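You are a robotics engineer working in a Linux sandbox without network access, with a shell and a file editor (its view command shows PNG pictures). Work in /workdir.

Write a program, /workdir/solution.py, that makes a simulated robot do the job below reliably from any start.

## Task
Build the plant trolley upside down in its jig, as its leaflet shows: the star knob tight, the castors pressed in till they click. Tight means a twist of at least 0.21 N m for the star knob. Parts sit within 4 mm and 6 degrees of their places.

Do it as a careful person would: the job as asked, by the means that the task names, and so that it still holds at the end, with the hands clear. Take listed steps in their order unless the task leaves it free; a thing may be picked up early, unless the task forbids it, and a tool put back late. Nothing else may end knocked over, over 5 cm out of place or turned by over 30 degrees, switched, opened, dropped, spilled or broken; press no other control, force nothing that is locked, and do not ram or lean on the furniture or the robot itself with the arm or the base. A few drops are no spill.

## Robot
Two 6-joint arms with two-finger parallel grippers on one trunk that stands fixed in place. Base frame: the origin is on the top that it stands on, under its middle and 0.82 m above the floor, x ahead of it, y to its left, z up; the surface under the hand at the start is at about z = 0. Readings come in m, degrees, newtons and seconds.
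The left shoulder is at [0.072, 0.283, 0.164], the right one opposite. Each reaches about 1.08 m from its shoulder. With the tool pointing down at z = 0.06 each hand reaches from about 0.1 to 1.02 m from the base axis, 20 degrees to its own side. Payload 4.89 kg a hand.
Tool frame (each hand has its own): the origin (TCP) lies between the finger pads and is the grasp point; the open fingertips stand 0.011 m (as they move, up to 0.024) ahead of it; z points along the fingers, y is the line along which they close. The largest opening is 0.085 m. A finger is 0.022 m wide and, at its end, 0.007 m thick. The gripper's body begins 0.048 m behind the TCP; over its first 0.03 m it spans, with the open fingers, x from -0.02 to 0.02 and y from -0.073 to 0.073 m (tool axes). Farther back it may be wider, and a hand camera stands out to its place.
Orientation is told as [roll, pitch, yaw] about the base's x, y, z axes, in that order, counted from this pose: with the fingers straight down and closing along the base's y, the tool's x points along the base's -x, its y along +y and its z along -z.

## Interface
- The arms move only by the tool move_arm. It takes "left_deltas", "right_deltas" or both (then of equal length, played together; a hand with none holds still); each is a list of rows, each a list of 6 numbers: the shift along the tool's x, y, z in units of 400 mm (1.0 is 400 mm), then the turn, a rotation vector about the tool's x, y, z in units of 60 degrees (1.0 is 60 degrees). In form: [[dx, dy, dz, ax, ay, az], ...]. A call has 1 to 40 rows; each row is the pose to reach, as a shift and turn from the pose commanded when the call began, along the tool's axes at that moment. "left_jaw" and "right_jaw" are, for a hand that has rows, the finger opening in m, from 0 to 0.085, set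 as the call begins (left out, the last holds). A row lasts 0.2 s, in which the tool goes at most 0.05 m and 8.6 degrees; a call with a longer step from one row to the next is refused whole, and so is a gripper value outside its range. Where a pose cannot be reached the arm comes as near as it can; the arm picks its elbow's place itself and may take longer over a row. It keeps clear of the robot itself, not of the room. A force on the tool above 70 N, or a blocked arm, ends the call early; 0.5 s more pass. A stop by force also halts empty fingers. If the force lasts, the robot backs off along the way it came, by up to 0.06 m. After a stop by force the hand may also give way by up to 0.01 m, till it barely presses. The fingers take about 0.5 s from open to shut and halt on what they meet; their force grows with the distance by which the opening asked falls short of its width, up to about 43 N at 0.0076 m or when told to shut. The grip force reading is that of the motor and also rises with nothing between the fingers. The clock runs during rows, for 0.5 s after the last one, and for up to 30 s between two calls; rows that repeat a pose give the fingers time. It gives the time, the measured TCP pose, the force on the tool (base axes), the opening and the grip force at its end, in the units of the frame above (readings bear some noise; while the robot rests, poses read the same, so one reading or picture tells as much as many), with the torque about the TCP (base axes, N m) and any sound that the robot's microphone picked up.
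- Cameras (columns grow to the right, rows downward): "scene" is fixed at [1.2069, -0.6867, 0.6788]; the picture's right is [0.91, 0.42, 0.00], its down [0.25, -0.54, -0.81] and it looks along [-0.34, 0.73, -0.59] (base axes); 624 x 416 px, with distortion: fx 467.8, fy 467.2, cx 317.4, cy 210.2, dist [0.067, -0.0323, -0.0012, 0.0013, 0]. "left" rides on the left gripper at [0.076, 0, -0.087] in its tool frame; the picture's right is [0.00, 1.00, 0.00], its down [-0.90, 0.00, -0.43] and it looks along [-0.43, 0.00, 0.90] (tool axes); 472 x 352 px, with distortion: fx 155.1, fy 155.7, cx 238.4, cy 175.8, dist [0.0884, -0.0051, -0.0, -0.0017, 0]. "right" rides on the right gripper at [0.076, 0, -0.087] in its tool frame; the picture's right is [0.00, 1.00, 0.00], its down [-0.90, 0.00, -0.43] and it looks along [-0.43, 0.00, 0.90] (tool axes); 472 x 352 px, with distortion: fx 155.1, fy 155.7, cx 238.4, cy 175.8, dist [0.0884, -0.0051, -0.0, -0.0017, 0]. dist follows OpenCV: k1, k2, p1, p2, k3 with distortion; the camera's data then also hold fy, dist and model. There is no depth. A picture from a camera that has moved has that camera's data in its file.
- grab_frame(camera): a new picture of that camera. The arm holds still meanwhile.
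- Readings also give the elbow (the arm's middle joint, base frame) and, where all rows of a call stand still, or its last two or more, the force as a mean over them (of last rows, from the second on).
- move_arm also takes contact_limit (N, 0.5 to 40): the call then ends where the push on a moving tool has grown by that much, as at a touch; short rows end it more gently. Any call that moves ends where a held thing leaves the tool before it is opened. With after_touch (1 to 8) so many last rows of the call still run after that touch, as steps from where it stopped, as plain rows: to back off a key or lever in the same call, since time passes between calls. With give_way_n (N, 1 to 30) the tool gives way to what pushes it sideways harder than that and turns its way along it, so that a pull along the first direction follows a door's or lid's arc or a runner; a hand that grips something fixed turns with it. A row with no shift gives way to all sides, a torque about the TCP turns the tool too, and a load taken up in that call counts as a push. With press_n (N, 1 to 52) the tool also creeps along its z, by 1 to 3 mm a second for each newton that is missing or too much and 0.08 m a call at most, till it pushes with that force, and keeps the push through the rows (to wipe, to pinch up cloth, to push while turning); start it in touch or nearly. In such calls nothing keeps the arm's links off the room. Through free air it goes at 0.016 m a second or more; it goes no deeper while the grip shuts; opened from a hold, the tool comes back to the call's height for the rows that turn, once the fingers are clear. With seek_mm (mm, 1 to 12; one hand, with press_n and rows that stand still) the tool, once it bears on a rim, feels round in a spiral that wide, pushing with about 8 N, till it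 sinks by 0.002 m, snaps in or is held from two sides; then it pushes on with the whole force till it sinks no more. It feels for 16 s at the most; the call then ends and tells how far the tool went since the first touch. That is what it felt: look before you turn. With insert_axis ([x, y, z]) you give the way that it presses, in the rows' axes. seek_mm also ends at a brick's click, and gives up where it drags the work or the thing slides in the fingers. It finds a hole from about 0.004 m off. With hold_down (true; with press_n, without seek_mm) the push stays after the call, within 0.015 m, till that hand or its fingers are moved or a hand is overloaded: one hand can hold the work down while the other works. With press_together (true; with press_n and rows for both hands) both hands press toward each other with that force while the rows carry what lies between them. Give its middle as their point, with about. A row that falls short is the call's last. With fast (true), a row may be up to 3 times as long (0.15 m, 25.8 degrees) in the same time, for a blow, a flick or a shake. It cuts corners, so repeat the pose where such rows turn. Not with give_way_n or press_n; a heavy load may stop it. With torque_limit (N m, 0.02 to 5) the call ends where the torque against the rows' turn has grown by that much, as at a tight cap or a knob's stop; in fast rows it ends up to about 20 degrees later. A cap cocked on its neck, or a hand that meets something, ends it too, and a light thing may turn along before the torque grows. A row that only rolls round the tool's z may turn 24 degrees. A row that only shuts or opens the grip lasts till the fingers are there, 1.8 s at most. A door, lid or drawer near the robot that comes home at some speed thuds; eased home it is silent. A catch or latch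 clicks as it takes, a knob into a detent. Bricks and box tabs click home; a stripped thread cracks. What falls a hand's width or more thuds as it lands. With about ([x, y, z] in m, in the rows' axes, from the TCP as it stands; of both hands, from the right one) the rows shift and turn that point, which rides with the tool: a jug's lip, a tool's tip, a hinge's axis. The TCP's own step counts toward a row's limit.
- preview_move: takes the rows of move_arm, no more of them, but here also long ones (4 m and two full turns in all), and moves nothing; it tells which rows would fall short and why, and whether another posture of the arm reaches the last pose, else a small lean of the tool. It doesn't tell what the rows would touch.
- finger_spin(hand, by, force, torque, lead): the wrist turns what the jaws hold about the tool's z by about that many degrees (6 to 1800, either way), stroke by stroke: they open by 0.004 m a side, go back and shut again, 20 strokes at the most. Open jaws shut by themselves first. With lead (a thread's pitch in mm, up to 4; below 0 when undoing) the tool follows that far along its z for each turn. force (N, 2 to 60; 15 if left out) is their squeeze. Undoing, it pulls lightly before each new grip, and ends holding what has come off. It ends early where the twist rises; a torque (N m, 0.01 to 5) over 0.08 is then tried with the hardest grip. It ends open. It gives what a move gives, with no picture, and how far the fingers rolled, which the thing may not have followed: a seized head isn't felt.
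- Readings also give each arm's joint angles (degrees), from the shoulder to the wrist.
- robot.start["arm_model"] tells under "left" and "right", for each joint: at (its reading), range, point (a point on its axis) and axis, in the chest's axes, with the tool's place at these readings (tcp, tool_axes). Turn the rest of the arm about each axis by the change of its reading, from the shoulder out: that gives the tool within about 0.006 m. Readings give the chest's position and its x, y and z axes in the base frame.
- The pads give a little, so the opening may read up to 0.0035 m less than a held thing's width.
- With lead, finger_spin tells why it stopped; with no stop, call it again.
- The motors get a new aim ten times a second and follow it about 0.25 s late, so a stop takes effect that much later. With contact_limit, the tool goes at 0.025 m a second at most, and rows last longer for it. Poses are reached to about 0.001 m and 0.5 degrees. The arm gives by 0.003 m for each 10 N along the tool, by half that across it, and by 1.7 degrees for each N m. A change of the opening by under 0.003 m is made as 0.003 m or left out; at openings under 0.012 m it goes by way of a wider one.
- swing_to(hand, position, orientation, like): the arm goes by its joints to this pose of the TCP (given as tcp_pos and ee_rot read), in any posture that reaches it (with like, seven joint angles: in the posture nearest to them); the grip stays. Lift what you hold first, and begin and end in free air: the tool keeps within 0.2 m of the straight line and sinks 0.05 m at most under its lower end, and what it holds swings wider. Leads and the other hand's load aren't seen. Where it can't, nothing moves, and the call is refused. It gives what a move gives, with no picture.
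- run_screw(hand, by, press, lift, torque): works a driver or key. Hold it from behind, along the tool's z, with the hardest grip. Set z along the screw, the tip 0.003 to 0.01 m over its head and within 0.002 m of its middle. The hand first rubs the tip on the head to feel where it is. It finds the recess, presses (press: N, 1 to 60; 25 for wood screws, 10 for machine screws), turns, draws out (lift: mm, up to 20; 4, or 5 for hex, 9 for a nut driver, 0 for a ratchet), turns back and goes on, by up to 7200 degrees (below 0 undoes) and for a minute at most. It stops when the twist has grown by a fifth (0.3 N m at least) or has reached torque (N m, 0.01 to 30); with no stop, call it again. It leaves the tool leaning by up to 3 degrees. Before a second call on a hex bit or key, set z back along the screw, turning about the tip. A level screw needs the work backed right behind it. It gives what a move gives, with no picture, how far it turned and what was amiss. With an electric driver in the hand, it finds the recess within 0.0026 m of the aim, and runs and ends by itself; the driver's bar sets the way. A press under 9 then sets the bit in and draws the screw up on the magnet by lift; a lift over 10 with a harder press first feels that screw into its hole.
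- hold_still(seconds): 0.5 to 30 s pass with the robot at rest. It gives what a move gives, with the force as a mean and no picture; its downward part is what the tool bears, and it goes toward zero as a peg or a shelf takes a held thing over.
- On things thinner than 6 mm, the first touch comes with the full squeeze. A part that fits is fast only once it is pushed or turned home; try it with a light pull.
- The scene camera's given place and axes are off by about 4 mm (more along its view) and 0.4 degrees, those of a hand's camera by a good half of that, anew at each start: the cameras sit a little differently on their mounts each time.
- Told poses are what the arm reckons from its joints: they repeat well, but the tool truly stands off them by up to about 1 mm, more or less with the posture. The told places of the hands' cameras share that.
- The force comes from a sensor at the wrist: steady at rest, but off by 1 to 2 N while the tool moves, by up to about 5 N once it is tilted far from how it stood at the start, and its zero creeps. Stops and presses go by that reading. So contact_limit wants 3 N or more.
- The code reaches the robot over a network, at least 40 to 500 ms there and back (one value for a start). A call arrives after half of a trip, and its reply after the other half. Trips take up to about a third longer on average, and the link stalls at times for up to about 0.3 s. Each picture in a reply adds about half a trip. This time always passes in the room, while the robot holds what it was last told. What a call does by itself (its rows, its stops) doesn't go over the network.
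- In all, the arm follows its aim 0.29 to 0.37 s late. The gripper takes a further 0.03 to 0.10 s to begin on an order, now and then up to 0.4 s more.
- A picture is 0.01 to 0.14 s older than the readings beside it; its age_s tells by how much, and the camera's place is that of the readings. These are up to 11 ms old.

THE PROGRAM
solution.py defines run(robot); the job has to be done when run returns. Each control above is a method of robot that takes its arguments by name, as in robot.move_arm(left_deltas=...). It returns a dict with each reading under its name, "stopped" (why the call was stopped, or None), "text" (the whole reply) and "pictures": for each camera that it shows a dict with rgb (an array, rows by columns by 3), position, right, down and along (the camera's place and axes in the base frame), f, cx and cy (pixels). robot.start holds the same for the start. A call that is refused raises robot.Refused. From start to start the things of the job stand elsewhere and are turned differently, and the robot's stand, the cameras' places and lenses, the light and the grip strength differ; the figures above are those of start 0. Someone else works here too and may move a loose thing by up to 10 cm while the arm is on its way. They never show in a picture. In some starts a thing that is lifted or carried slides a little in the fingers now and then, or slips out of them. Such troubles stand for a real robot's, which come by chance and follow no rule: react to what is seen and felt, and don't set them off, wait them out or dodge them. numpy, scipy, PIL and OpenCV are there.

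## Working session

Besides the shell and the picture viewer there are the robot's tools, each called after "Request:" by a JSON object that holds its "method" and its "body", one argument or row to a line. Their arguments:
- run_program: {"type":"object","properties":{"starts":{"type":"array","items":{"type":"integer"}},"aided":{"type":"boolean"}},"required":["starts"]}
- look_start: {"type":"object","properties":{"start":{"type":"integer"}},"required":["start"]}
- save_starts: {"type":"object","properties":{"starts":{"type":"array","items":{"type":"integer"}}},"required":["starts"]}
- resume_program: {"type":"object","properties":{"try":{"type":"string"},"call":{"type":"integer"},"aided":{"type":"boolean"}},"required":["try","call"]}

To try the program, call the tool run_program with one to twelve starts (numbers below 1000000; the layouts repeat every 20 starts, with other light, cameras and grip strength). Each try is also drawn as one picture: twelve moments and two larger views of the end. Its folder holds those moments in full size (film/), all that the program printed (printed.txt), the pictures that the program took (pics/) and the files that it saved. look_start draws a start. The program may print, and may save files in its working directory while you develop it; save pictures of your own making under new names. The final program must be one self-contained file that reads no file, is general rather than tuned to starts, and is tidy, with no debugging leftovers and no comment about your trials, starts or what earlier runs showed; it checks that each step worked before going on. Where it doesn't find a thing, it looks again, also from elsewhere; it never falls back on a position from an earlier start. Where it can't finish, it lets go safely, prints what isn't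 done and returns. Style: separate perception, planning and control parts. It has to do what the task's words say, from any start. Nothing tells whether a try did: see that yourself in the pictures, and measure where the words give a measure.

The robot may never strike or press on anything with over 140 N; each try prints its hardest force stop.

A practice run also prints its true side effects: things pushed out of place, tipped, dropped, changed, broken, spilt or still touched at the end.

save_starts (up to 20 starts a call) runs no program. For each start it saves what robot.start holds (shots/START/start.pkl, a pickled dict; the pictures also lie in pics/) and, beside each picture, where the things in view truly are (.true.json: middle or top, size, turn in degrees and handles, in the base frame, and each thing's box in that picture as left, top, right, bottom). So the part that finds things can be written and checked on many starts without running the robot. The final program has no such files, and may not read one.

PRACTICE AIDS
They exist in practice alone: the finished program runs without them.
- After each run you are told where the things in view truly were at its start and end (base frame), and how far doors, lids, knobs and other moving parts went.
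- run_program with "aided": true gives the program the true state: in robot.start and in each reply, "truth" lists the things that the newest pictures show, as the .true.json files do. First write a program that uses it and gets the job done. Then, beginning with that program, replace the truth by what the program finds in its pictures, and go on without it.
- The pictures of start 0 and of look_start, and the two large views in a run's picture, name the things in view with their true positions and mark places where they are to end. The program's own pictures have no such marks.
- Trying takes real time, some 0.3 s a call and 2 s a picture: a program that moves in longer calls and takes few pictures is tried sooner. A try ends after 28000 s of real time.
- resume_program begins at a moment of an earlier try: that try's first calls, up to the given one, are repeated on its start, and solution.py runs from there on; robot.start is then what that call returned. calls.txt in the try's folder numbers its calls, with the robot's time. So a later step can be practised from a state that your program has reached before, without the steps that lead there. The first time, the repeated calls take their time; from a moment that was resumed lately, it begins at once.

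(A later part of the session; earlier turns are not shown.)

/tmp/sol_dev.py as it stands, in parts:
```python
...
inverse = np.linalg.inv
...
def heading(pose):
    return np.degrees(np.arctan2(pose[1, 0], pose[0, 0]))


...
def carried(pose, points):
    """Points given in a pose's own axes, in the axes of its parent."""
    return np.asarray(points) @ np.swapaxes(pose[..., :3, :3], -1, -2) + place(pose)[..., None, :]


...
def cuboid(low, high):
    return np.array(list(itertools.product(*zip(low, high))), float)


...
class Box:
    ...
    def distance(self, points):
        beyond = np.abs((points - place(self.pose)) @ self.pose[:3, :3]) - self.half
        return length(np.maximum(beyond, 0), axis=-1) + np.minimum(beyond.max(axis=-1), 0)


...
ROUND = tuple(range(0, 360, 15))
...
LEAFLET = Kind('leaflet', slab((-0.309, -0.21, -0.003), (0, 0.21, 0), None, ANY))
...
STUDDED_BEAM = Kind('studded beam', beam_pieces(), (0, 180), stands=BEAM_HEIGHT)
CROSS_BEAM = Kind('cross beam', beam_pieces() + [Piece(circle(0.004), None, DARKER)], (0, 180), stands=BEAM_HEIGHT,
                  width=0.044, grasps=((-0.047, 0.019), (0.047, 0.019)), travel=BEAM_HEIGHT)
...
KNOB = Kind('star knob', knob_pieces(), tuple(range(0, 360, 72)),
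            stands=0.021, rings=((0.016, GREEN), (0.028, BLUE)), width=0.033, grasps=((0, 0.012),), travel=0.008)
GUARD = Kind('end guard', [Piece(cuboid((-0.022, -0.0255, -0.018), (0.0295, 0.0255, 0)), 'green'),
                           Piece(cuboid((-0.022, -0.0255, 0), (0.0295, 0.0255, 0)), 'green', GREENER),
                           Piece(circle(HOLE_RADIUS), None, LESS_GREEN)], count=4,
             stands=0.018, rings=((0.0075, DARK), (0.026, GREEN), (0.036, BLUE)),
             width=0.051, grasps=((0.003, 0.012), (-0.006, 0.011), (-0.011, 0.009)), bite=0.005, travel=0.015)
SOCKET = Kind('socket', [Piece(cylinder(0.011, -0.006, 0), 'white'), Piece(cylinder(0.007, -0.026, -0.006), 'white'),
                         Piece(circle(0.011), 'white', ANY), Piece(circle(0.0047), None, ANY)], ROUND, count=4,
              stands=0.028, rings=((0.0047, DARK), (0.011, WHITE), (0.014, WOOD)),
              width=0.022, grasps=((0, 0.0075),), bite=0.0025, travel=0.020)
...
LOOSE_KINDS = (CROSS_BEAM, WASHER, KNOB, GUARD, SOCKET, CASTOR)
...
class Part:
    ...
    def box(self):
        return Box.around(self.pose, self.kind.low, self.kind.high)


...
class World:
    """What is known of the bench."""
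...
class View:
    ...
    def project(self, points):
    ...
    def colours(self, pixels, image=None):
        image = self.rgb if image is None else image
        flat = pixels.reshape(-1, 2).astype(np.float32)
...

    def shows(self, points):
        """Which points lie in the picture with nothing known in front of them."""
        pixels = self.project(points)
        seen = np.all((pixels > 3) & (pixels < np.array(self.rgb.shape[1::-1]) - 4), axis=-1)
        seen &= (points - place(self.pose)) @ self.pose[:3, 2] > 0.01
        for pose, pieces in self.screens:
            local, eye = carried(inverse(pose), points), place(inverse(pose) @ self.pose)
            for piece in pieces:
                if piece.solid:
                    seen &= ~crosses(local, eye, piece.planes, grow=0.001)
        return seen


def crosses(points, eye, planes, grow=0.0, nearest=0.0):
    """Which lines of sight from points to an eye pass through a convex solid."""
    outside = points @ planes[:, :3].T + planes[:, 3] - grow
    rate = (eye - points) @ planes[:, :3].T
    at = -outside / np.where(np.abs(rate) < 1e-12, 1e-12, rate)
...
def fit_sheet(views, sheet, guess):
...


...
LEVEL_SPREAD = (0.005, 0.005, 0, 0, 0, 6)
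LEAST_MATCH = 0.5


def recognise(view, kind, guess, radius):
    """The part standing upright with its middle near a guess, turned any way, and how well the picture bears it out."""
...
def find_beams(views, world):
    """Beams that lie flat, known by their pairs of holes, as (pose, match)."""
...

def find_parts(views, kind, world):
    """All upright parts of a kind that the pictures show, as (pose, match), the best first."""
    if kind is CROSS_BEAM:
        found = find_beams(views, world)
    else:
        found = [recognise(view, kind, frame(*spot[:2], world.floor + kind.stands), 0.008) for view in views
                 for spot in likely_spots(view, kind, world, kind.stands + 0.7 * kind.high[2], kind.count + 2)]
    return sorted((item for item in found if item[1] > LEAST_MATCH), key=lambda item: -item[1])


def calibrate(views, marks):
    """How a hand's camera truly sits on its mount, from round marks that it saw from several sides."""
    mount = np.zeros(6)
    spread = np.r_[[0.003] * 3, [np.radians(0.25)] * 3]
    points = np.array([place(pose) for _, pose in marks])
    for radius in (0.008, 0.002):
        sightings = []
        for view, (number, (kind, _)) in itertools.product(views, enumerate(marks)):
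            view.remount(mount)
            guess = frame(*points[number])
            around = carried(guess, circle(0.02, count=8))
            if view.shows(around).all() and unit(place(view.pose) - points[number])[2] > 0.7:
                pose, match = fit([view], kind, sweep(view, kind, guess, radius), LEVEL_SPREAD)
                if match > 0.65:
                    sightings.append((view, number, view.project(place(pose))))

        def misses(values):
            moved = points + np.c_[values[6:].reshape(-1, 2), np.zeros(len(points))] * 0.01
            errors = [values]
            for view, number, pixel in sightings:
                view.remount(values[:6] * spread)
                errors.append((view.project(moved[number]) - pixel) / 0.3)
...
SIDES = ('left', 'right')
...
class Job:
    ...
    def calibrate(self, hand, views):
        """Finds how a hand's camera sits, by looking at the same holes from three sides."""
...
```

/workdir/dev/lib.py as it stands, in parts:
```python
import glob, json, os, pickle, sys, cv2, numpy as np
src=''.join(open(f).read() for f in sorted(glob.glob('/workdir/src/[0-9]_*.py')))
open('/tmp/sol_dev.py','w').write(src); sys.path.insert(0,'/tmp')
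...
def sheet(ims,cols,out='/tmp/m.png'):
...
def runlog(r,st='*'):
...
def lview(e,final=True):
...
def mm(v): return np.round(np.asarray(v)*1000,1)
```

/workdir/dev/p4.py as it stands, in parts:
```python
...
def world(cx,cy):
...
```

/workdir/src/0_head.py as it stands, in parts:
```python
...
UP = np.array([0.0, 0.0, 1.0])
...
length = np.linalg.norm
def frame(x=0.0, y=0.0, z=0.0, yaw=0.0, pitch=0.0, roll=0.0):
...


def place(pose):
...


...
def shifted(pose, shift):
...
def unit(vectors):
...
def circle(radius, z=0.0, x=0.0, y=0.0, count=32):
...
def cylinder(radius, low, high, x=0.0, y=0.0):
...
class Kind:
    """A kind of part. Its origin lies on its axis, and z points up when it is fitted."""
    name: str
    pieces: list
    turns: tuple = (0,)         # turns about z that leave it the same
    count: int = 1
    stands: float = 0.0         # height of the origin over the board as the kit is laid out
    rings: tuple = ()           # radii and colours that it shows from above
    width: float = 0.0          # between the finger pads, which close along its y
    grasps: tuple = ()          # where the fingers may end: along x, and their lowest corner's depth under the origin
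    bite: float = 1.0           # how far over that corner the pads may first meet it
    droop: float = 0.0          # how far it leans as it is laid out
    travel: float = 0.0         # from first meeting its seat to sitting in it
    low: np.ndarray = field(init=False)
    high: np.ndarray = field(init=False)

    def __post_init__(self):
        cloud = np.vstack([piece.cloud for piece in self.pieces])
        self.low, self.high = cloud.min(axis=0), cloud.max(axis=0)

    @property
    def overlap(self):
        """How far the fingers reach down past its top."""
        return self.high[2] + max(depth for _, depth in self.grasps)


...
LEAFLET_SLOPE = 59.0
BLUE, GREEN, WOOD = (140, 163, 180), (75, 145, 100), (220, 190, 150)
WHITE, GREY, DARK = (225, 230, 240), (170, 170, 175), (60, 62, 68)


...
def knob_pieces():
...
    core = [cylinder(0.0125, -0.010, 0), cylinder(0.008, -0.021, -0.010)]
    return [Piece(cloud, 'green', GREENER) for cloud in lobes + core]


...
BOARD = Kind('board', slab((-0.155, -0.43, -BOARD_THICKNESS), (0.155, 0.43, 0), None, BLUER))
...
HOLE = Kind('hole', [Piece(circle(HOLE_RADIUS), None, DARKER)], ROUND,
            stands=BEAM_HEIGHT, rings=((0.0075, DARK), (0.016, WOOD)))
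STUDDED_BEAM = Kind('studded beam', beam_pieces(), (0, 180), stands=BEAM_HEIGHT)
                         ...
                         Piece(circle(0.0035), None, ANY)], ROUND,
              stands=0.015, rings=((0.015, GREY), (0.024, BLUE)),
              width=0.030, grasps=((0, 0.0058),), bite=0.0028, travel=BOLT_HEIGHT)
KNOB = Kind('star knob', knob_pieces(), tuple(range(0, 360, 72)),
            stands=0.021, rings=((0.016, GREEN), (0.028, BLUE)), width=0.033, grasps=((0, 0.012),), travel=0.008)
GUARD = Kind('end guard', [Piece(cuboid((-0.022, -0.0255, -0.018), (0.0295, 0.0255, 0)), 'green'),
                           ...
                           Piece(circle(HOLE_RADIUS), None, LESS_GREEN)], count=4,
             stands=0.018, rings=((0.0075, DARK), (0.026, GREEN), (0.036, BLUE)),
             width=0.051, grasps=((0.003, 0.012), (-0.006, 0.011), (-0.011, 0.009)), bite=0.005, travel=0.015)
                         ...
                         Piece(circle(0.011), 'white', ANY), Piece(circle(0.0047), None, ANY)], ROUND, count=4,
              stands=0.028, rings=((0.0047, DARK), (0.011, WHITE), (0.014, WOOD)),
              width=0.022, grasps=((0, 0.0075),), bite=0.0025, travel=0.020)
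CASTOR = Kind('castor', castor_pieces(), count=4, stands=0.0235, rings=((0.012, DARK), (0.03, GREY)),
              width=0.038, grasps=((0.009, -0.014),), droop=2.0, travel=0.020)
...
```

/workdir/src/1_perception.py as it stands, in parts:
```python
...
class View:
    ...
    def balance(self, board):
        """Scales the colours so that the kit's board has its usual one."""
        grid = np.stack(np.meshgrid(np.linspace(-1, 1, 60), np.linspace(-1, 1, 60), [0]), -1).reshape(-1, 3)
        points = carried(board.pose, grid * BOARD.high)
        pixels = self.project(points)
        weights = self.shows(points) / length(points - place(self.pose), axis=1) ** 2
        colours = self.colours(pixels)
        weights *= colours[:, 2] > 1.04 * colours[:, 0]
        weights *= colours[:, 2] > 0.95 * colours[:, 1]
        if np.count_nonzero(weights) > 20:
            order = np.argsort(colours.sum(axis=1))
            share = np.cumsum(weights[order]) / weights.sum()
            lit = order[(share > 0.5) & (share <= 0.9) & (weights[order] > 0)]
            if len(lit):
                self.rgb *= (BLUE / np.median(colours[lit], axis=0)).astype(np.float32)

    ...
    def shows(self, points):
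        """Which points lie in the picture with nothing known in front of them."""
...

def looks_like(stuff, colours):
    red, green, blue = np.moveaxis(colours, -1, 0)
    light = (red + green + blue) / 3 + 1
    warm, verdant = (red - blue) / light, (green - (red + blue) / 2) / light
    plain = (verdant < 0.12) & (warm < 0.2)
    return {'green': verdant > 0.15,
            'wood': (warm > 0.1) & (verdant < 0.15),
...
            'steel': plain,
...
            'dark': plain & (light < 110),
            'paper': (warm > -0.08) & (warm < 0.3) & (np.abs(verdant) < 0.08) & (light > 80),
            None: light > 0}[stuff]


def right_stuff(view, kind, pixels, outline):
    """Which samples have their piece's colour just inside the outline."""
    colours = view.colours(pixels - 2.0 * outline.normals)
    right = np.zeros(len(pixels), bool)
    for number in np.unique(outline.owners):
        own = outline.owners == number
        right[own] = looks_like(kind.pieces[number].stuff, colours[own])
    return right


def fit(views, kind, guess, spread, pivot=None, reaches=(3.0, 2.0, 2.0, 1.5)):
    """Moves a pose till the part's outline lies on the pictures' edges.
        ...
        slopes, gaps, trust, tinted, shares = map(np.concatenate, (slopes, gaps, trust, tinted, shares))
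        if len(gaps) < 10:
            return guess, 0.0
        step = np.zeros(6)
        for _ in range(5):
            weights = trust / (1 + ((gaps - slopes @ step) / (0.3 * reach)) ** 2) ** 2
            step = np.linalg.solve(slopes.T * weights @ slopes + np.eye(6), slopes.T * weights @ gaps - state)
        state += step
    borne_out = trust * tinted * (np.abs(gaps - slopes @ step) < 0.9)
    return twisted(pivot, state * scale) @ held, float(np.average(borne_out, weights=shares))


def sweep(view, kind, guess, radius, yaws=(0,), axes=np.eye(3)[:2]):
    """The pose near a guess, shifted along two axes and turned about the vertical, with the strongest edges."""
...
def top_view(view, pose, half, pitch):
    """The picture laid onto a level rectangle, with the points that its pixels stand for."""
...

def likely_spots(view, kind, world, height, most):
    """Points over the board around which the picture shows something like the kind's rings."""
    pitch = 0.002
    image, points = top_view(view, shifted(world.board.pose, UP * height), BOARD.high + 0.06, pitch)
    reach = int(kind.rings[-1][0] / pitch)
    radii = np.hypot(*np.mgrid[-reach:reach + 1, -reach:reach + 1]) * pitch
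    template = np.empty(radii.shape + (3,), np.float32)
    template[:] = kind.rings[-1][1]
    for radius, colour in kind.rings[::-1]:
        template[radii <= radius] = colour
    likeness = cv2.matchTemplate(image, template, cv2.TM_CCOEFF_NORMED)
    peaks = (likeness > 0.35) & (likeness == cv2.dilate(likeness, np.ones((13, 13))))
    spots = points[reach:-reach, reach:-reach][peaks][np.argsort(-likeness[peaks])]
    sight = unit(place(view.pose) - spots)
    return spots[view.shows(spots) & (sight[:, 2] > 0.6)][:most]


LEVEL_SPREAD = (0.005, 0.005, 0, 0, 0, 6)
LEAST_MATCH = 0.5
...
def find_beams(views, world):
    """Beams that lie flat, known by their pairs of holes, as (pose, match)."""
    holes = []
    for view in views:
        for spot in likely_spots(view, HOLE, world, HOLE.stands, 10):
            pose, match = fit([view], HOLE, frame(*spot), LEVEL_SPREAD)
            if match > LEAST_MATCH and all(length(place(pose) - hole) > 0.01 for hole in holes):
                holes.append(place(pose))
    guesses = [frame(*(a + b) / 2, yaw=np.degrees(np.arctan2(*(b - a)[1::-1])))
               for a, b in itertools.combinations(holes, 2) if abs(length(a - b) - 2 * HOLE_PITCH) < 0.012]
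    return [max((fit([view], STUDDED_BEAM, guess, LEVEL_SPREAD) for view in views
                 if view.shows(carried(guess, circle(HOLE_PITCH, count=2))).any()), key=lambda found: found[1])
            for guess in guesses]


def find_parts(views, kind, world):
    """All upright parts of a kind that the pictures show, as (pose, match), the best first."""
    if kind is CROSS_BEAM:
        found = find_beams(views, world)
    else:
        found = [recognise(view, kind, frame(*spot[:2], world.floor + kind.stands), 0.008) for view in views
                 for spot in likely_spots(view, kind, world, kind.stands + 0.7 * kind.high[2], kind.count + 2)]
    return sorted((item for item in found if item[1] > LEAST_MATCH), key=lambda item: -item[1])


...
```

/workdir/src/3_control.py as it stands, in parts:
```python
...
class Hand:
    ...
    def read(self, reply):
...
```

View /tmp/m.png

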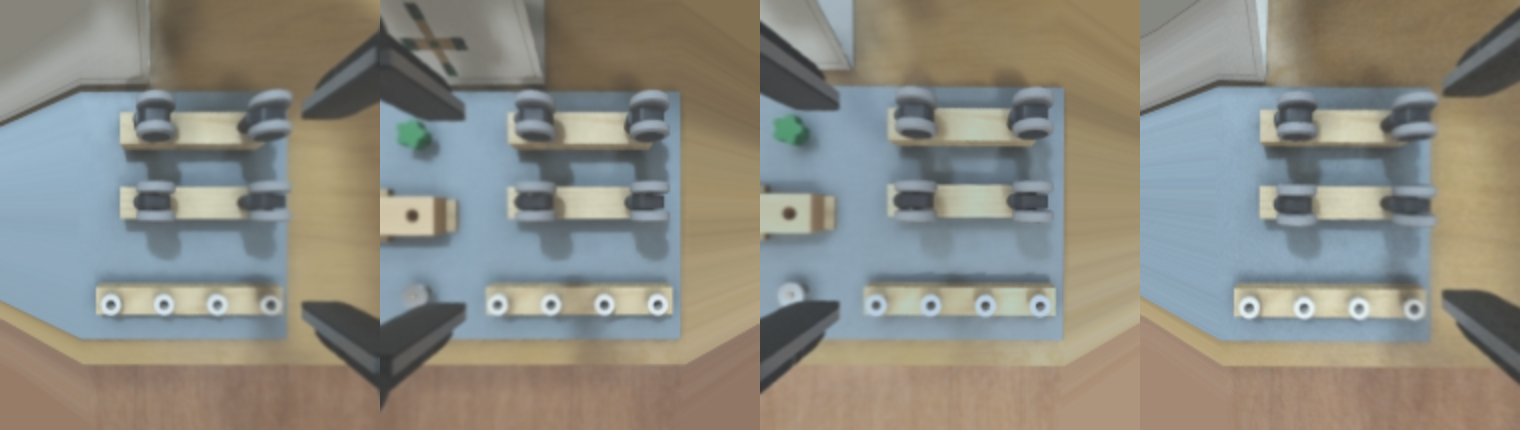

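```bash
cd /workdir && cat > dev/ed.py <<'EOF'
import os; os.chdir('/workdir')
H,P,G,C,J=['src/'+f for f in ('0_head.py','1_perception.py','2_planning.py','3_control.py','4_job.py')]
def sub(f,a,b,n=1):
    s=open(f).read(); assert s.count(a)>=1,(f,a); open(f,'w').write(s.replace(a,b) if n==0 else s.replace(a,b,n))
def between(f,a,b,new):
    s=open(f).read(); i=s.index(a); j=s.index(b,i) if b else len(s); open(f,'w').write(s[:i]+new+s[j:])
EOF
cd dev; python3 - <<'EOF'
from ed import *
sub(H,"    rings: tuple = ()           # radii and colours that it shows from above\n","    patch: tuple = ()           # the stuff that gives it away, how large a patch of it shows, and at what z\n")
sub(H,"""BLUE, GREEN, WOOD = (140, 163, 180), (75, 145, 100), (220, 190, 150)
WHITE, GREY, DARK = (225, 230, 240), (170, 170, 175), (60, 62, 68)
""","BOARD_COLOUR = (140, 163, 180)\n")
sub(P,"(BLUE / np","(BOARD_COLOUR / np")
sub(H,"rings=((0.0075, DARK), (0.016, WOOD))","patch=('shade', 0.015, 0)")
sub(H,"rings=((0.015, GREY), (0.024, BLUE))","patch=('steel', 0.03, 0)")
sub(H,"rings=((0.016, GREEN), (0.028, BLUE))","patch=('green', 0.032, -0.005)")
sub(H,"rings=((0.0075, DARK), (0.026, GREEN), (0.036, BLUE))","patch=('green', 0.06, -0.008)")
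sub(H,"rings=((0.0047, DARK), (0.011, WHITE), (0.014, WOOD))","patch=('white', 0.026, -0.004)")
sub(H,"rings=((0.012, DARK), (0.03, GREY))","patch=('dark', 0.04, 0.024)")
sub(H,"""    lobes = [cylinder(0.0055, -0.010, 0, x, y) for y, x, _ in circle(0.012, count=5)]
    core = [cylinder(0.0125, -0.010, 0), cylinder(0.008, -0.021, -0.010)]""","""    lobes = [cylinder(0.0048, -0.009, 0, x, y) for y, x, _ in circle(0.0124, count=5)]
    core = [cylinder(0.0132, -0.009, 0), cylinder(0.008, -0.021, -0.009)]""")
between(P,"def likely_spots","LEVEL_SPREAD =",'''def likely_spots(view, kind, world, height, most):
    """Points at a height over the board where the picture shows a patch of the kind's stuff, the clearest first."""
    stuff, size, _ = kind.patch
    pitch = 0.002
    image, points = top_view(view, shifted(world.board.pose, UP * height), BOARD.high + 0.12, pitch)
    shown = view.shows(points.reshape(-1, 3)).reshape(points.shape[:2])
    likeness = (stands_out_as(stuff, image) * shown).astype(np.float32)
    centre, surround = (cv2.GaussianBlur(likeness, (0, 0), share * size / pitch) for share in (0.3, 0.6))
    patches = (centre - surround) * shown * (unit(place(view.pose) - points)[..., 2] > 0.55)
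    peaks = (patches > 0.04) & (patches == cv2.dilate(patches, np.ones((9, 9))))
    return points[peaks][np.argsort(-patches[peaks])][:most]


''')
between(P,"def looks_like","def right_stuff",'''def tints(colours):
    """Lightness, and how warm and how green the colours are for it."""
    red, green, blue = np.moveaxis(colours, -1, 0)
    light = (red + green + blue) / 3 + 1
    return light, (red - blue) / light, (green - (red + blue) / 2) / light


def looks_like(stuff, colours):
    """Which colours could be this stuff, in light or shade."""
    light, warm, verdant = tints(colours)
    plain = (verdant < 0.12) & (warm < 0.2)
    return {'green': verdant > 0.14,
            'wood': (warm > 0.1) & (verdant < 0.15),
            'white': (verdant < 0.12) & (warm < 0.3) & (light > 80),
            'steel': plain,
            'tyre': plain & (light > 45),
            'dark': plain & (light < 110),
            'paper': (warm > -0.08) & (warm < 0.3) & (np.abs(verdant) < 0.08) & (light > 80),
            None: light > 0}[stuff]


def stands_out_as(stuff, colours):
    """How much, from 0 to 1, the colours are this stuff rather than board, wood or shadow."""
    light, warm, verdant = tints(colours)
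    plain = np.minimum((0.1 - verdant) / 0.04, (0.17 - warm) / 0.08)
    colourless = np.minimum(plain, (warm + 0.22) / 0.1)
    return np.clip({'green': (verdant - 0.1) / 0.1,
                    'white': np.minimum(colourless, (light - 100) / 100),
                    'steel': colourless,
                    'dark': np.minimum(plain, (100 - light) / 30),
                    'shade': np.minimum((140 - light) / 60, (0.15 - verdant) / 0.05)}[stuff], 0, 1)


''')
sub(P,"likely_spots(view, kind, world, kind.stands + 0.7 * kind.high[2], kind.count + 2)","likely_spots(view, kind, world, kind.stands + kind.patch[2], kind.count + 5)")
sub(P,"frame(*spot[:2], world.floor + kind.stands), 0.008)","frame(*spot[:2], world.floor + kind.stands), 0.3 * kind.patch[1])")
sub(P,"HOLE.stands, 10):\n            pose, match = fit([view], HOLE, frame(*spot), LEVEL_SPREAD)","HOLE.stands, 16):\n            pose, match = fit([view], HOLE, sweep(view, HOLE, frame(*spot), 0.004), LEVEL_SPREAD)")
sub(P,"""    borne_out = trust * tinted * (np.abs(gaps - slopes @ step) < 0.9)
""","""    leeway = 0.7 + 0.0005 * views[0].focal[0] / length(place(guess) - place(views[0].pose))
    borne_out = trust * tinted * (np.abs(gaps - slopes @ step) < leeway)
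""")
EOF
python3 q6.py 13 19 8 3
```

```text
19 board [873.3  94.2  12. ] [859.3  94.8  12. ] leaf [696.7 145.1  -0. ] [696.4 144.2  -0. ] 0.0 0.66
   cross beam 2s  0.95#0 0.85#1
   washer     1s  1.00#2 0.76!!(8,0) 0.70!!(114,0) 0.65!!(226,0) 0.63!!(157,0) 0.63!!(198,0) 0.62!!(108,0) 0.60!!(179,0) 0.57!!(233,0) 0.57!!(287,0) 0.57!!(160,0) 0.56!!(111,0) 0.51!!(370,0) 0.50!!(99,0)
   star knob  3s  0.86#3 0.64!!(9,0)
   end guard  3s  1.00#5 0.99#4 0.88#6 0.80#7
   socket     1s  1.00!!(11,0) 1.00!!(10,0) 0.99#8 0.98#9 0.98#10 0.98#11 0.97!!(8,0) 0.95#9 0.91#8 0.77!!(266,0) 0.68!!(223,0) 0.63!!(200,0) 0.61!!(242,0) 0.59!!(216,0) 0.54!!(306,0)
   castor     10s  0.87#14 0.79#14 0.76#15 0.76!!(28,179) 0.72#15 0.70!!(4,25) 0.67#12 0.66!!(411,19) 0.66#12 0.62!!(228,141) 0.53!!(135,90) 0.52!!(98,63) 0.51!!(63,152)
19 board [873.3  94.2  12. ] [851.7  85.5  12. ] leaf [689.1 135.8  -0. ] [689.7 136.1  -0. ] 0.3 0.91
   cross beam 3s  0.91#0 0.86#1 0.56!!(14,86)
   washer     1s  0.75#2 0.67!!(190,0) 0.66!!(85,0) 0.63!!(98,0) 0.60#2 0.57!!(132,0) 0.55!!(683,0) 0.55!!(104,0) 0.52!!(97,0)
   star knob  4s  0.96#3 0.68#3
   end guard  4s  1.00#4 1.00#4 0.96#5 0.93#5 0.91#7 0.89#6 0.86#6 0.81#7
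   socket     1s  1.00#8 1.00#9 1.00#10 0.97#8 0.93#11 0.69!!(221,0) 0.68!!(192,0) 0.67!!(262,0) 0.65!!(206,0) 0.63!!(211,0) 0.60!!(295,0) 0.58!!(160,0)
   castor     9s  0.86#14 0.82!!(161,100) 0.81#12 0.72#15 0.71!!(730,1) 0.67#13
8 board [864.4  91.3  12. ] [852.6  88.5  12. ] leaf [672.7  40.1   0. ] [670.6  44.    0. ] -0.3 0.65
   cross beam 1s  1.00#0 0.79#1
   washer     1s  0.87#2 0.74!!(303,0) 0.67!!(237,0) 0.66!!(105,0) 0.62!!(292,0) 0.58!!(288,0) 0.53!!(355,0) 0.52!!(330,0)
   star knob  3s  1.00#3 0.88#3
   end guard  4s  1.00#4 0.99#5 0.92#6 0.85#7
   socket     1s  1.00#11 0.87#11 0.85#10 0.66!!(212,0) 0.61!!(218,0) 0.58!!(135,0) 0.58!!(125,0) 0.55!!(100,0) 0.51!!(121,0)
   castor     9s  0.96#14 0.92#13 0.88#14 0.87!!(192,30) 0.86!!(155,152) 0.85#15 0.81#12 0.78!!(17,114) 0.70!!(117,175) 0.68!!(5,78) 0.63!!(5,55) 0.62!!(225,130) 0.61!!(126,65) 0.59!!(114,88)
8 board [864.4  91.3  12. ] [854.8  89.4  12. ] leaf [674.9  40.9   0. ] [667.2  40.5   0. ] 1.3 0.91
   cross beam 2s  0.92#0 0.80#1
   washer     1s  1.00#2 0.88#2 0.63!!(96,0) 0.57!!(100,0) 0.56!!(134,0) 0.55!!(284,0) 0.55!!(173,0)
   star knob  3s  1.00#3 0.89#3 0.50!!(509,0)
   end guard  4s  1.00#4 1.00!!(8,91) 1.00#5 1.00#4 0.89#7 0.87#6 0.80#6 0.76!!(8,88)
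   socket     1s  0.91#8 0.66!!(206,0) 0.65!!(230,0) 0.57!!(210,0)
   castor     5s  0.95#14 0.90#15 0.89#12 0.85#13
3 board [849.   89.4  12. ] [858.8  91.9  12. ] leaf [696.6 107.2   0. ] [698.7 107.9   0. ] -1.7 0.76
   cross beam 2s  0.94#0 0.78#1
   washer     1s  1.00#2 0.72!!(116,0) 0.60!!(106,0) 0.58!!(377,0) 0.55!!(198,0) 0.54!!(231,0) 0.54!!(291,0) 0.52!!(99,0) 0.51!!(337,0)
   star knob  3s  1.00#3 0.76#3
   end guard  3s  0.98#4 0.86#5 0.85#6 0.81#7
   socket     1s  1.00#11 0.96#10 0.92#9 0.88#10 0.86#8 0.78#8 0.74!!(264,0) 0.74!!(226,0) 0.68!!(202,0) 0.64!!(209,0) 0.60!!(297,0) 0.53!!(125,0)
   castor     10s  0.93#14 0.91#13 0.86#14 0.83#15 0.83!!(5,11) 0.72#12 0.68!!(12,162) 0.61!!(15,178) 0.59!!(176,77) 0.55!!(126,163) 0.52!!(43,25) 0.52!!(217,102) 0.51!!(120,89)
3 board [849.   89.4  12. ] [852.7  94.7  12. ] leaf [690.5 109.9   0. ] [687.7 111.9   0. ] -0.7 0.68
   cross beam 1s  0.97#0 0.86#1
   washer     1s  0.97#2 0.70!!(153,0) 0.68!!(682,0) 0.61!!(103,0) 0.58!!(117,0) 0.53!!(193,0) 0.52!!(691,0) 0.51!!(164,0) 0.50!!(83,0)
   star knob  3s  0.98#3 0.67#3 0.51!!(527,0)
   end guard  4s  0.97#4 0.96#5 0.94#5 0.92#4 0.88!!(9,2) 0.84#6 0.72#7 0.67!!(8,2)
   socket     1s  0.95#8 0.93#8 0.92#10 0.88#9 0.82#11 0.73!!(261,0) 0.66!!(247,0) 0.66!!(220,0) 0.66!!(188,0) 0.58!!(767,0) 0.55!!(298,0) 0.51!!(211,0)
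   castor     9s  0.92#12 0.92#14 0.88#15 0.87#13 0.84!!(788,26) 0.81!!(594,27) 0.66!!(122,29) 0.56!!(731,10) 0.50!!(697,161)
```

```bash
cd /workdir/dev && python3 - <<'EOF'
from ed import *
sub(P,'''                    seen &= ~crosses(local, eye, piece.planes, grow=0.001)
        return seen
''','''                    seen &= ~crosses(local, eye, piece.planes, grow=0.001)
        return seen

    def shows_well(self, kind, pose):
        """Whether the picture shows a whole part, and from above."""
        steep = unit(place(self.pose) - place(pose))[2] > 0.65
        return steep and self.shows(carried(pose, (kind.low + kind.high) / 2 + cuboid(-np.ones(3), np.ones(3)) * 0.4 * (kind.high - kind.low))).all()
''')
between(P,"def find_parts(","def calibrate(",'''def find_parts(views, kind, world):
    """All upright parts of a kind that the pictures agree on, as (pose, match), the best first."""
    if kind is CROSS_BEAM:
        return sorted((item for item in find_beams(views, world) if item[1] > SURE_MATCH), key=lambda item: -item[1])
    found = []
    for view in views:
        for spot in likely_spots(view, kind, world, kind.stands + kind.patch[2], kind.count + 5):
            if any(match > 0.85 and Part(kind, pose).box.distance(spot) < 0 for pose, match in found):
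                continue
            pose, match = recognise(view, kind, frame(*spot[:2], world.floor + kind.stands), 0.3 * kind.patch[1])
            if match > LEAST_MATCH and view.shows_well(kind, pose):
                matches = [match] + [fit([other], kind, sweep(other, kind, pose, 0.003), LEVEL_SPREAD)[1]
                                     for other in views if other is not view and other.shows_well(kind, pose)]
                found.append((pose, sum(matches) / (len(matches) + 0.15)))
    return sorted((item for item in found if item[1] > LEAST_MATCH), key=lambda item: -item[1])


def find_marks(views, world):
    """Round holes at the heights where the kit has them, as (kind, pose)."""
    marks = []
    for kind, height in ((SOCKET, SOCKET.stands), (GUARD, GUARD.stands), (HOLE, HOLE.stands)):
        for view in views:
            for spot in likely_spots(view, kind, world, height + kind.patch[2], 6):
                if all(length(spot - place(pose)) > 0.025 for _, pose in marks):
                    pose, match = recognise(view, kind, frame(*spot[:2], world.floor + height), 0.3 * kind.patch[1])
                    if match > 0.85 and view.shows_well(kind, pose):
                        marks.append((SOCKET if kind is SOCKET else HOLE, pose))
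    return marks


''')
sub(P,"LEAST_MATCH = 0.5\n","LEAST_MATCH, SURE_MATCH = 0.5, 0.7\n")
sub(P,"colourless = np.minimum(plain, (warm + 0.22) / 0.1)","colourless = np.minimum(plain, (warm + 0.24) / 0.1)")
EOF
cat > q6.py <<'EOF'
from lib import *
import time
from p4 import world
T=world(0.59,0.1)
for st in map(int,sys.argv[2:]):
    L=[e for e in runlog(int(sys.argv[1]),st) if e['n']<45][:14]
    e=L[0]; W=World(Part(BOARD,e['board']),Part(LEAFLET,e['leaflet'])); views=[lview(x,False) for x in L]
    t0=time.time(); marks=find_marks(views[:8],W); print(st,'marks',len(marks),[(k.name[0],round(min(length(place(p)-place(q.pose@frame(x=x))) for q in T.parts for x in((-0.115,0.115) if 'beam' in q.kind.name else (0,)))*1000)) for k,p in marks],'%.0fs'%(time.time()-t0))
    for side in SIDES:
        m=calibrate([v for v,x in zip(views,L) if x['side']==side],marks); print('  ',side,mm(m[0][:3]),np.degrees(m[0][3:]).round(2),m[1:])
    views=views[:8]
    old=W.board.pose; W.board.pose=fit_sheet(views,BOARD,old); W.leaflet.pose=W.board.pose@inverse(old)@W.leaflet.pose
    l2=fit([v for v in views],LEAFLET,W.leaflet.pose,(0.004,0.004,0,0,0,1),reaches=(4.,3.,2.))
    print('   board',mm(place(old)),mm(place(W.board.pose)),'leaf',mm(place(W.leaflet.pose)),mm(place(l2[0])),round(heading(l2[0]),1),round(l2[1],2))
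    for k in LOOSE_KINDS:
        t0=time.time(); f=find_parts(views,k,W); s=''
        for p,m in f:
            t=min([q for q in T.parts if q.kind is k or (k is CROSS_BEAM and q.kind is STUDDED_BEAM)],key=lambda q:length(place(q.pose)-place(p)))
            d=length(place(t.pose)-place(p)); dy=0 if k.turns is ROUND or k is KNOB else abs((heading(p)-heading(t.pose)+180/len(k.turns))%(360/len(k.turns))-180/len(k.turns))
            s+=' %.2f%s'%(m,'#%d'%T.parts.index(t) if d<0.008 and dy<10 else '!!(%.0f,%.0f)'%(d*1000,dy))
        print('   %-10s %.0fs'%(k.name,time.time()-t0),s)
EOF
python3 q6.py 13 19 8 3
```

```text
19 marks 13 [('s', 6), ('s', 8), ('s', 3), ('s', 5), ('h', 5), ('h', 5), ('h', 5), ('h', 5), ('h', 7), ('h', 7), ('h', 3), ('h', 4), ('h', 6)] 9s
   left [ 0.5  2.  -6. ] [-0.11 -0.14  0.11] (14, 0.04754233807130248)
   right [3.3 1.7 1. ] [-0.2   0.01 -0.15] (15, 0.1332605045941193)
   board [873.3  94.2  12. ] [855.4  87.7  12. ] leaf [692.9 138.1  -0. ] [691.9 136.3  -0. ] 0.7 0.88
   cross beam 5s  1.00#0 0.87#1
   washer     3s  0.78#2 0.78#2 0.78#2 0.62!!(198,0) 0.55!!(193,0) 0.53!!(227,0) 0.53!!(110,0) 0.53!!(106,0) 0.53!!(126,0) 0.52!!(107,0) 0.52!!(290,0)
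   star knob  7s  0.86#3 0.85#3 0.84#3
   end guard  6s  0.95#4 0.90#5 0.81#6 0.80#6 0.77#7 0.77#7 0.76#6
   socket     3s  0.90#9 0.85#10 0.83#11 0.83#11 0.83#8 0.83#8 0.83#8 0.66!!(258,0) 0.66!!(227,0) 0.63!!(214,0) 0.63!!(191,0) 0.62!!(213,0) 0.62!!(194,0) 0.60!!(251,0) 0.59!!(306,0) 0.53!!(297,0)
   castor     17s  0.87#14 0.85#14 0.79#15 0.79#13 0.79#13 0.78#15 0.70#12 0.70#12
8 marks 11 [('s', 2), ('s', 1), ('h', 2), ('h', 1), ('h', 2), ('h', 2), ('h', 3), ('h', 1), ('h', 1), ('h', 2), ('h', 3)] 10s
   left [-1.  -0.2  0. ] [-0.08  0.07 -0.13] (10, 0.041160988524950426)
   right [-0.9 -1.2  2.5] [ 0.01 -0.02 -0.02] (16, 0.05200684727911664)
   board [864.4  91.3  12. ] [853.7  89.3  12. ] leaf [673.9  40.8   0. ] [671.9  43.6   0. ] 0.2 0.52
   cross beam 6s  1.00#0 0.97#1
   washer     2s  0.93#2 0.51!!(294,0)
   star knob  6s  0.89#3
   end guard  7s  0.95#4 0.93#5 0.88#6 0.82#7 0.82#7
   socket     3s  0.78#10 0.77#11 0.75#8 0.61!!(212,0) 0.59!!(212,0) 0.56!!(192,0)
   castor     13s  0.89#14 0.82#13 0.82#15 0.79#12 0.79#12 0.79#15
3 marks 11 [('s', 5), ('s', 4), ('s', 5), ('s', 6), ('h', 1), ('h', 1), ('h', 2), ('h', 4), ('h', 7), ('h', 3), ('h', 57)] 9s
   left [1.4 2.1 1.3] [-0.08  0.35 -0.18] (13, 0.03192991208283047)
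   right [ 1.  -0.6 -5.2] [-0.23  0.18  0.33] (11, 0.14078260461177194)
   board [849.   89.4  12. ] [854.9  88.8  12. ] leaf [692.9 104.5   0. ] [683.  105.9   0. ] -1.5 0.48
   cross beam 4s  1.00#0 0.92#1
   washer     2s  0.91#2 0.91#2 0.56!!(358,0) 0.54!!(102,0) 0.52!!(193,0) 0.51!!(229,0) 0.50!!(295,0)
   star knob  7s  0.81#3 0.80#3 0.80#3 0.80#3
   end guard  7s  0.94#4 0.89#5 0.79#6 0.79#6 0.74#7 0.73#7
   socket     3s  0.87#10 0.84#9 0.84#9 0.84#11 0.83#11 0.80#8 0.80#8 0.66!!(261,0) 0.65!!(259,0) 0.61!!(210,0) 0.60!!(218,0) 0.60!!(198,0) 0.56!!(190,0) 0.55!!(300,0) 0.55!!(298,0)
   castor     19s  0.85#14 0.85#14 0.84#14 0.83#13 0.82#13 0.79#15 0.79#15 0.78#12 0.78#12 0.78#12
```

```bash
cd /workdir/dev && cat > q10.py <<'EOF'
from lib import *
from p4 import world
T=world(0.59,0.1); ims=[]
for st,i in ((8,3),(8,4),(19,3),(3,4)):
    v=lview(runlog(13,st)[i],False)
    im,pts=top_view(v,shifted(T.board.pose,UP*0.024),BOARD.high+0.03,0.002)
    a=np.clip(im,0,255).astype(np.uint8)[:,260:,::-1]; b=(stands_out_as('white',im)*255).astype(np.uint8)[:,260:]
    ims.append(cv2.resize(np.vstack([a,np.dstack([b]*3)]),None,fx=2,fy=2))
    for p in ((0.955+0.008,0.365,0.04),(0.955,0.395,0.0285),(0.9,0.395,0.012)): print(st,v.colours(v.project(np.array([p]))).round(),end=' ')
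    print()
sheet(ims,4)
EOF
python3 q10.py
```

```text
8 [[162. 181. 197.]] 8 [[168. 187. 180.]] 8 [[138. 159. 173.]] 
8 [[188. 208. 228.]] 8 [[188. 186. 160.]] 8 [[138. 159. 173.]] 
19 [[185. 198. 205.]] 19 [[209. 207. 182.]] 19 [[138. 163. 180.]] 
3 [[174. 187. 195.]] 3 [[176. 165. 139.]] 3 [[133. 153. 170.]] 
```

View /tmp/m.png

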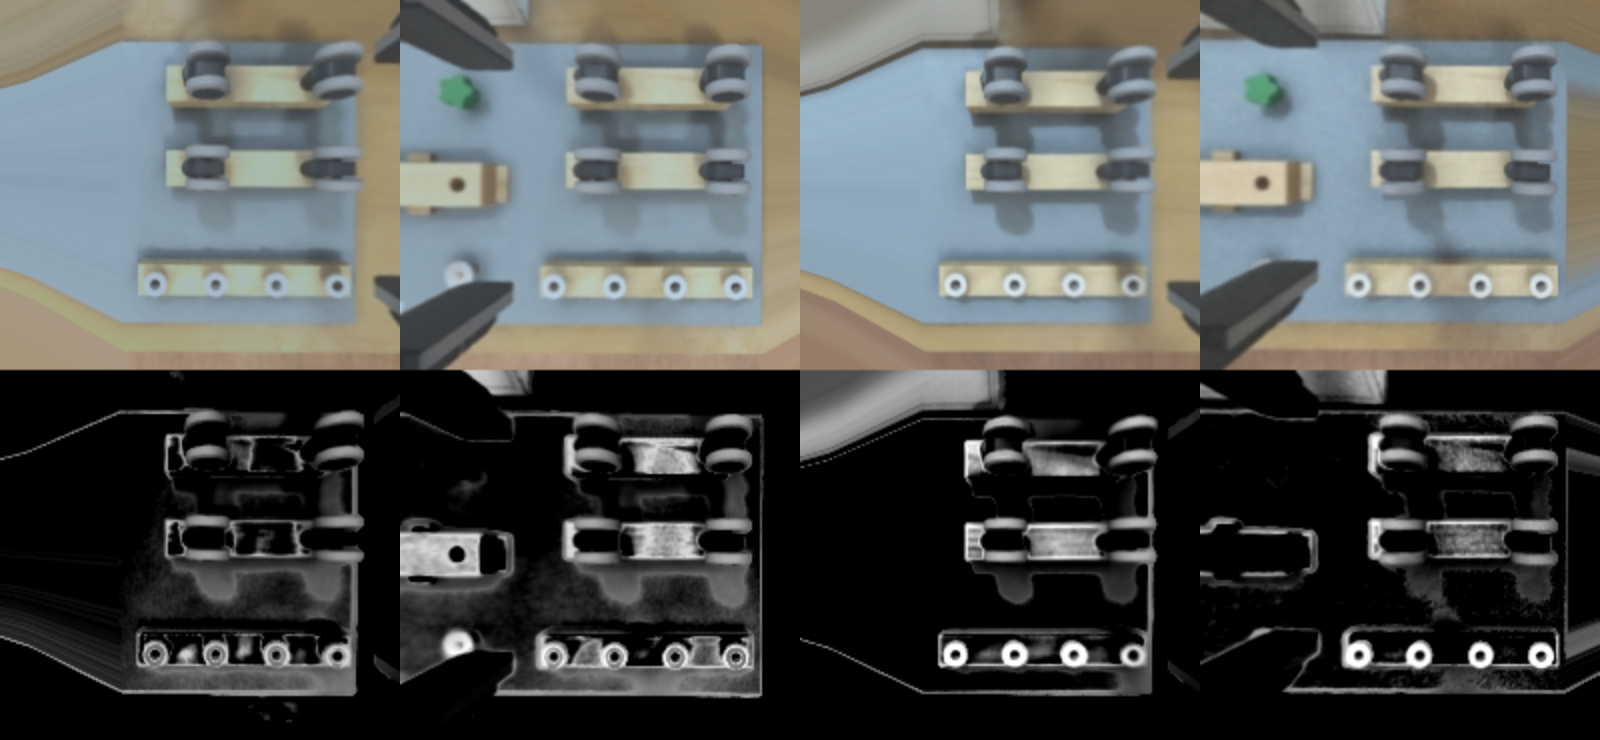

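```bash
cd /workdir/dev && python3 - <<'EOF'
from ed import *
sub(H,"    patch: tuple = ()           # the stuff that gives it away, how large a patch of it shows, and at what z\n","    patches: tuple = ()         # what gives it away: a stuff, how large a patch of it shows, and at what z\n")
import re
s=open(H).read(); s=re.sub(r"patch=(\([^)]*\))",r"patches=(\1,)",s); s=s.replace("patches=(('white', 0.026, -0.004),)","patches=(('shade', 0.01, -0.002), ('white', 0.026, -0.004))"); open(H,'w').write(s)
between(P,"def likely_spots","LEVEL_SPREAD =",'''def likely_spots(view, board, patch, height, most):
    """Points at a height over the board where the picture shows a patch of some stuff, the clearest first."""
    stuff, size, _ = patch
    pitch = 0.002
    image, points = top_view(view, shifted(board.pose, UP * height), BOARD.high + 0.12, pitch)
    shown = view.shows(points.reshape(-1, 3)).reshape(points.shape[:2])
    likeness = (stands_out_as(stuff, image) * shown).astype(np.float32)
    centre, surround = (cv2.GaussianBlur(likeness, (0, 0), share * size / pitch) for share in (0.3, 0.6))
    clearness = (centre - surround) * shown * (unit(place(view.pose) - points)[..., 2] > 0.6)
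    peaks = (clearness > 0.04) & (clearness == cv2.dilate(clearness, np.ones((9, 9))))
    return points[peaks][np.argsort(-clearness[peaks])][:most]


''')
sub(P,"likely_spots(view, HOLE, world, HOLE.stands, 16)","likely_spots(view, world.board, HOLE.patches[0], HOLE.stands, 16)")
sub(P,"""    for view in views:
        for spot in likely_spots(view, kind, world, kind.stands + kind.patch[2], kind.count + 5):""","""    for view, patch in itertools.product(views, kind.patches):
        for spot in likely_spots(view, world.board, patch, kind.stands + patch[2], 12):""")
sub(P,"frame(*spot[:2], world.floor + kind.stands), 0.3 * kind.patch[1])","frame(*spot[:2], world.floor + kind.stands), 0.3 * patch[1])")
between(P,"def find_marks(","def calibrate(",'''def find_marks(views, world):
    """Round holes at the heights where the kit has them, as (kind, pose)."""
    marks = []
    for kind, view in itertools.product((SOCKET, GUARD, HOLE), views):
        patch = kind.patches[0]
        for spot in likely_spots(view, world.board, patch, kind.stands + patch[2], 10):
            if all(length(spot - place(pose)) > 0.025 for _, pose in marks):
                pose, match = recognise(view, kind, frame(*spot[:2], world.floor + kind.stands), 0.3 * patch[1])
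                if match > 0.85 and view.shows_well(kind, pose):
                    marks.append((SOCKET if kind is SOCKET else HOLE, pose))
    return marks


''')
sub(P,"""                self.rgb *= (BOARD_COLOUR / np.median(colours[lit], axis=0)).astype(np.float32)
""","""                scaled = self.rgb * (BOARD_COLOUR / np.median(colours[lit], axis=0)).astype(np.float32)
                clipped = np.clip((self.rgb - 235) / 15, 0, 1)
                self.rgb = scaled + clipped * (scaled.max(axis=-1, keepdims=True) - scaled)
""")
sub(P,"'wood': (warm > 0.1) & (verdant < 0.15)","'wood': (warm > -0.1) & (verdant < 0.15)")
EOF
python3 q6.py 13 19 8 3 | grep -v -e board -e left -e right
```

```text
19 marks 11 [('s', 5), ('s', 3), ('h', 5), ('h', 5), ('h', 5), ('h', 5), ('h', 7), ('h', 7), ('h', 3), ('h', 4), ('h', 6)] 11s
   cross beam 6s  1.00#0 0.87#1
   washer     3s  0.78#2 0.78#2 0.78#2 0.62!!(198,0) 0.57!!(193,0) 0.56!!(106,0) 0.54!!(227,0) 0.54!!(107,0) 0.53!!(102,0) 0.52!!(126,0) 0.51!!(290,0) 0.51!!(102,0)
   star knob  10s  0.85#3 0.84#3 0.83#3
   end guard  7s  0.95#4 0.90#5 0.81#6 0.80#6 0.78#7 0.78#7 0.77#6
   socket     6s  0.91#9 0.87#10 0.87#8 0.85#11 0.85#11 0.84#11 0.84#11 0.68!!(258,0) 0.64!!(213,0) 0.63!!(251,0) 0.63!!(194,0) 0.60!!(213,0) 0.60!!(222,0) 0.59!!(304,0) 0.58!!(201,0) 0.56!!(297,0)
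   castor     19s  0.87#14 0.80#15 0.79#15 0.79#13 0.79#13 0.70#12 0.70#12
8 marks 12 [('s', 2), ('s', 1), ('s', 1), ('h', 2), ('h', 1), ('h', 2), ('h', 2), ('h', 3), ('h', 1), ('h', 1), ('h', 2), ('h', 3)] 11s
   cross beam 6s  1.00#0 0.97#1
   washer     3s  0.93#2 0.93#2 0.53!!(196,0) 0.52!!(99,0) 0.51!!(91,0)
   star knob  10s  0.92#3
   end guard  8s  0.95#4 0.93#5 0.90#6 0.83#7 0.82#7
   socket     7s  0.91#9 0.87#10 0.82#11 0.82#11 0.81#11 0.81#11 0.80#8 0.79#8 0.79#8 0.76#8 0.76#8 0.63!!(263,0) 0.62!!(212,0) 0.59!!(195,0) 0.59!!(212,0) 0.58!!(190,0) 0.55!!(304,0)
   castor     16s  0.88#14 0.80#15 0.79#12 0.79#12 0.78#15 0.74#13
3 marks 9 [('s', 5), ('h', 1), ('h', 1), ('h', 2), ('h', 4), ('h', 7), ('h', 5), ('h', 57), ('h', 4)] 11s
   cross beam 4s  1.00#0 0.89#1
   washer     3s  0.91#2 0.91#2 0.55!!(358,0) 0.53!!(102,0) 0.53!!(194,0) 0.51!!(193,0)
   star knob  10s  0.81#3 0.81#3 0.80#3 0.79#3
   end guard  6s  0.94#4 0.88#5 0.79#6 0.79#6 0.74#7 0.73#7
   socket     6s  0.87#10 0.85#11 0.84#9 0.83#9 0.83#9 0.82#11 0.80#8 0.80#8 0.67!!(261,0) 0.65!!(259,0) 0.64!!(250,0) 0.63!!(215,0) 0.62!!(217,0) 0.62!!(210,0) 0.61!!(198,0) 0.59!!(300,0) 0.57!!(190,0) 0.51!!(298,0)
   castor     19s  0.85#14 0.83#13 0.83#13 0.79#12 0.79#15 0.79#15 0.79#12 0.78#12
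```

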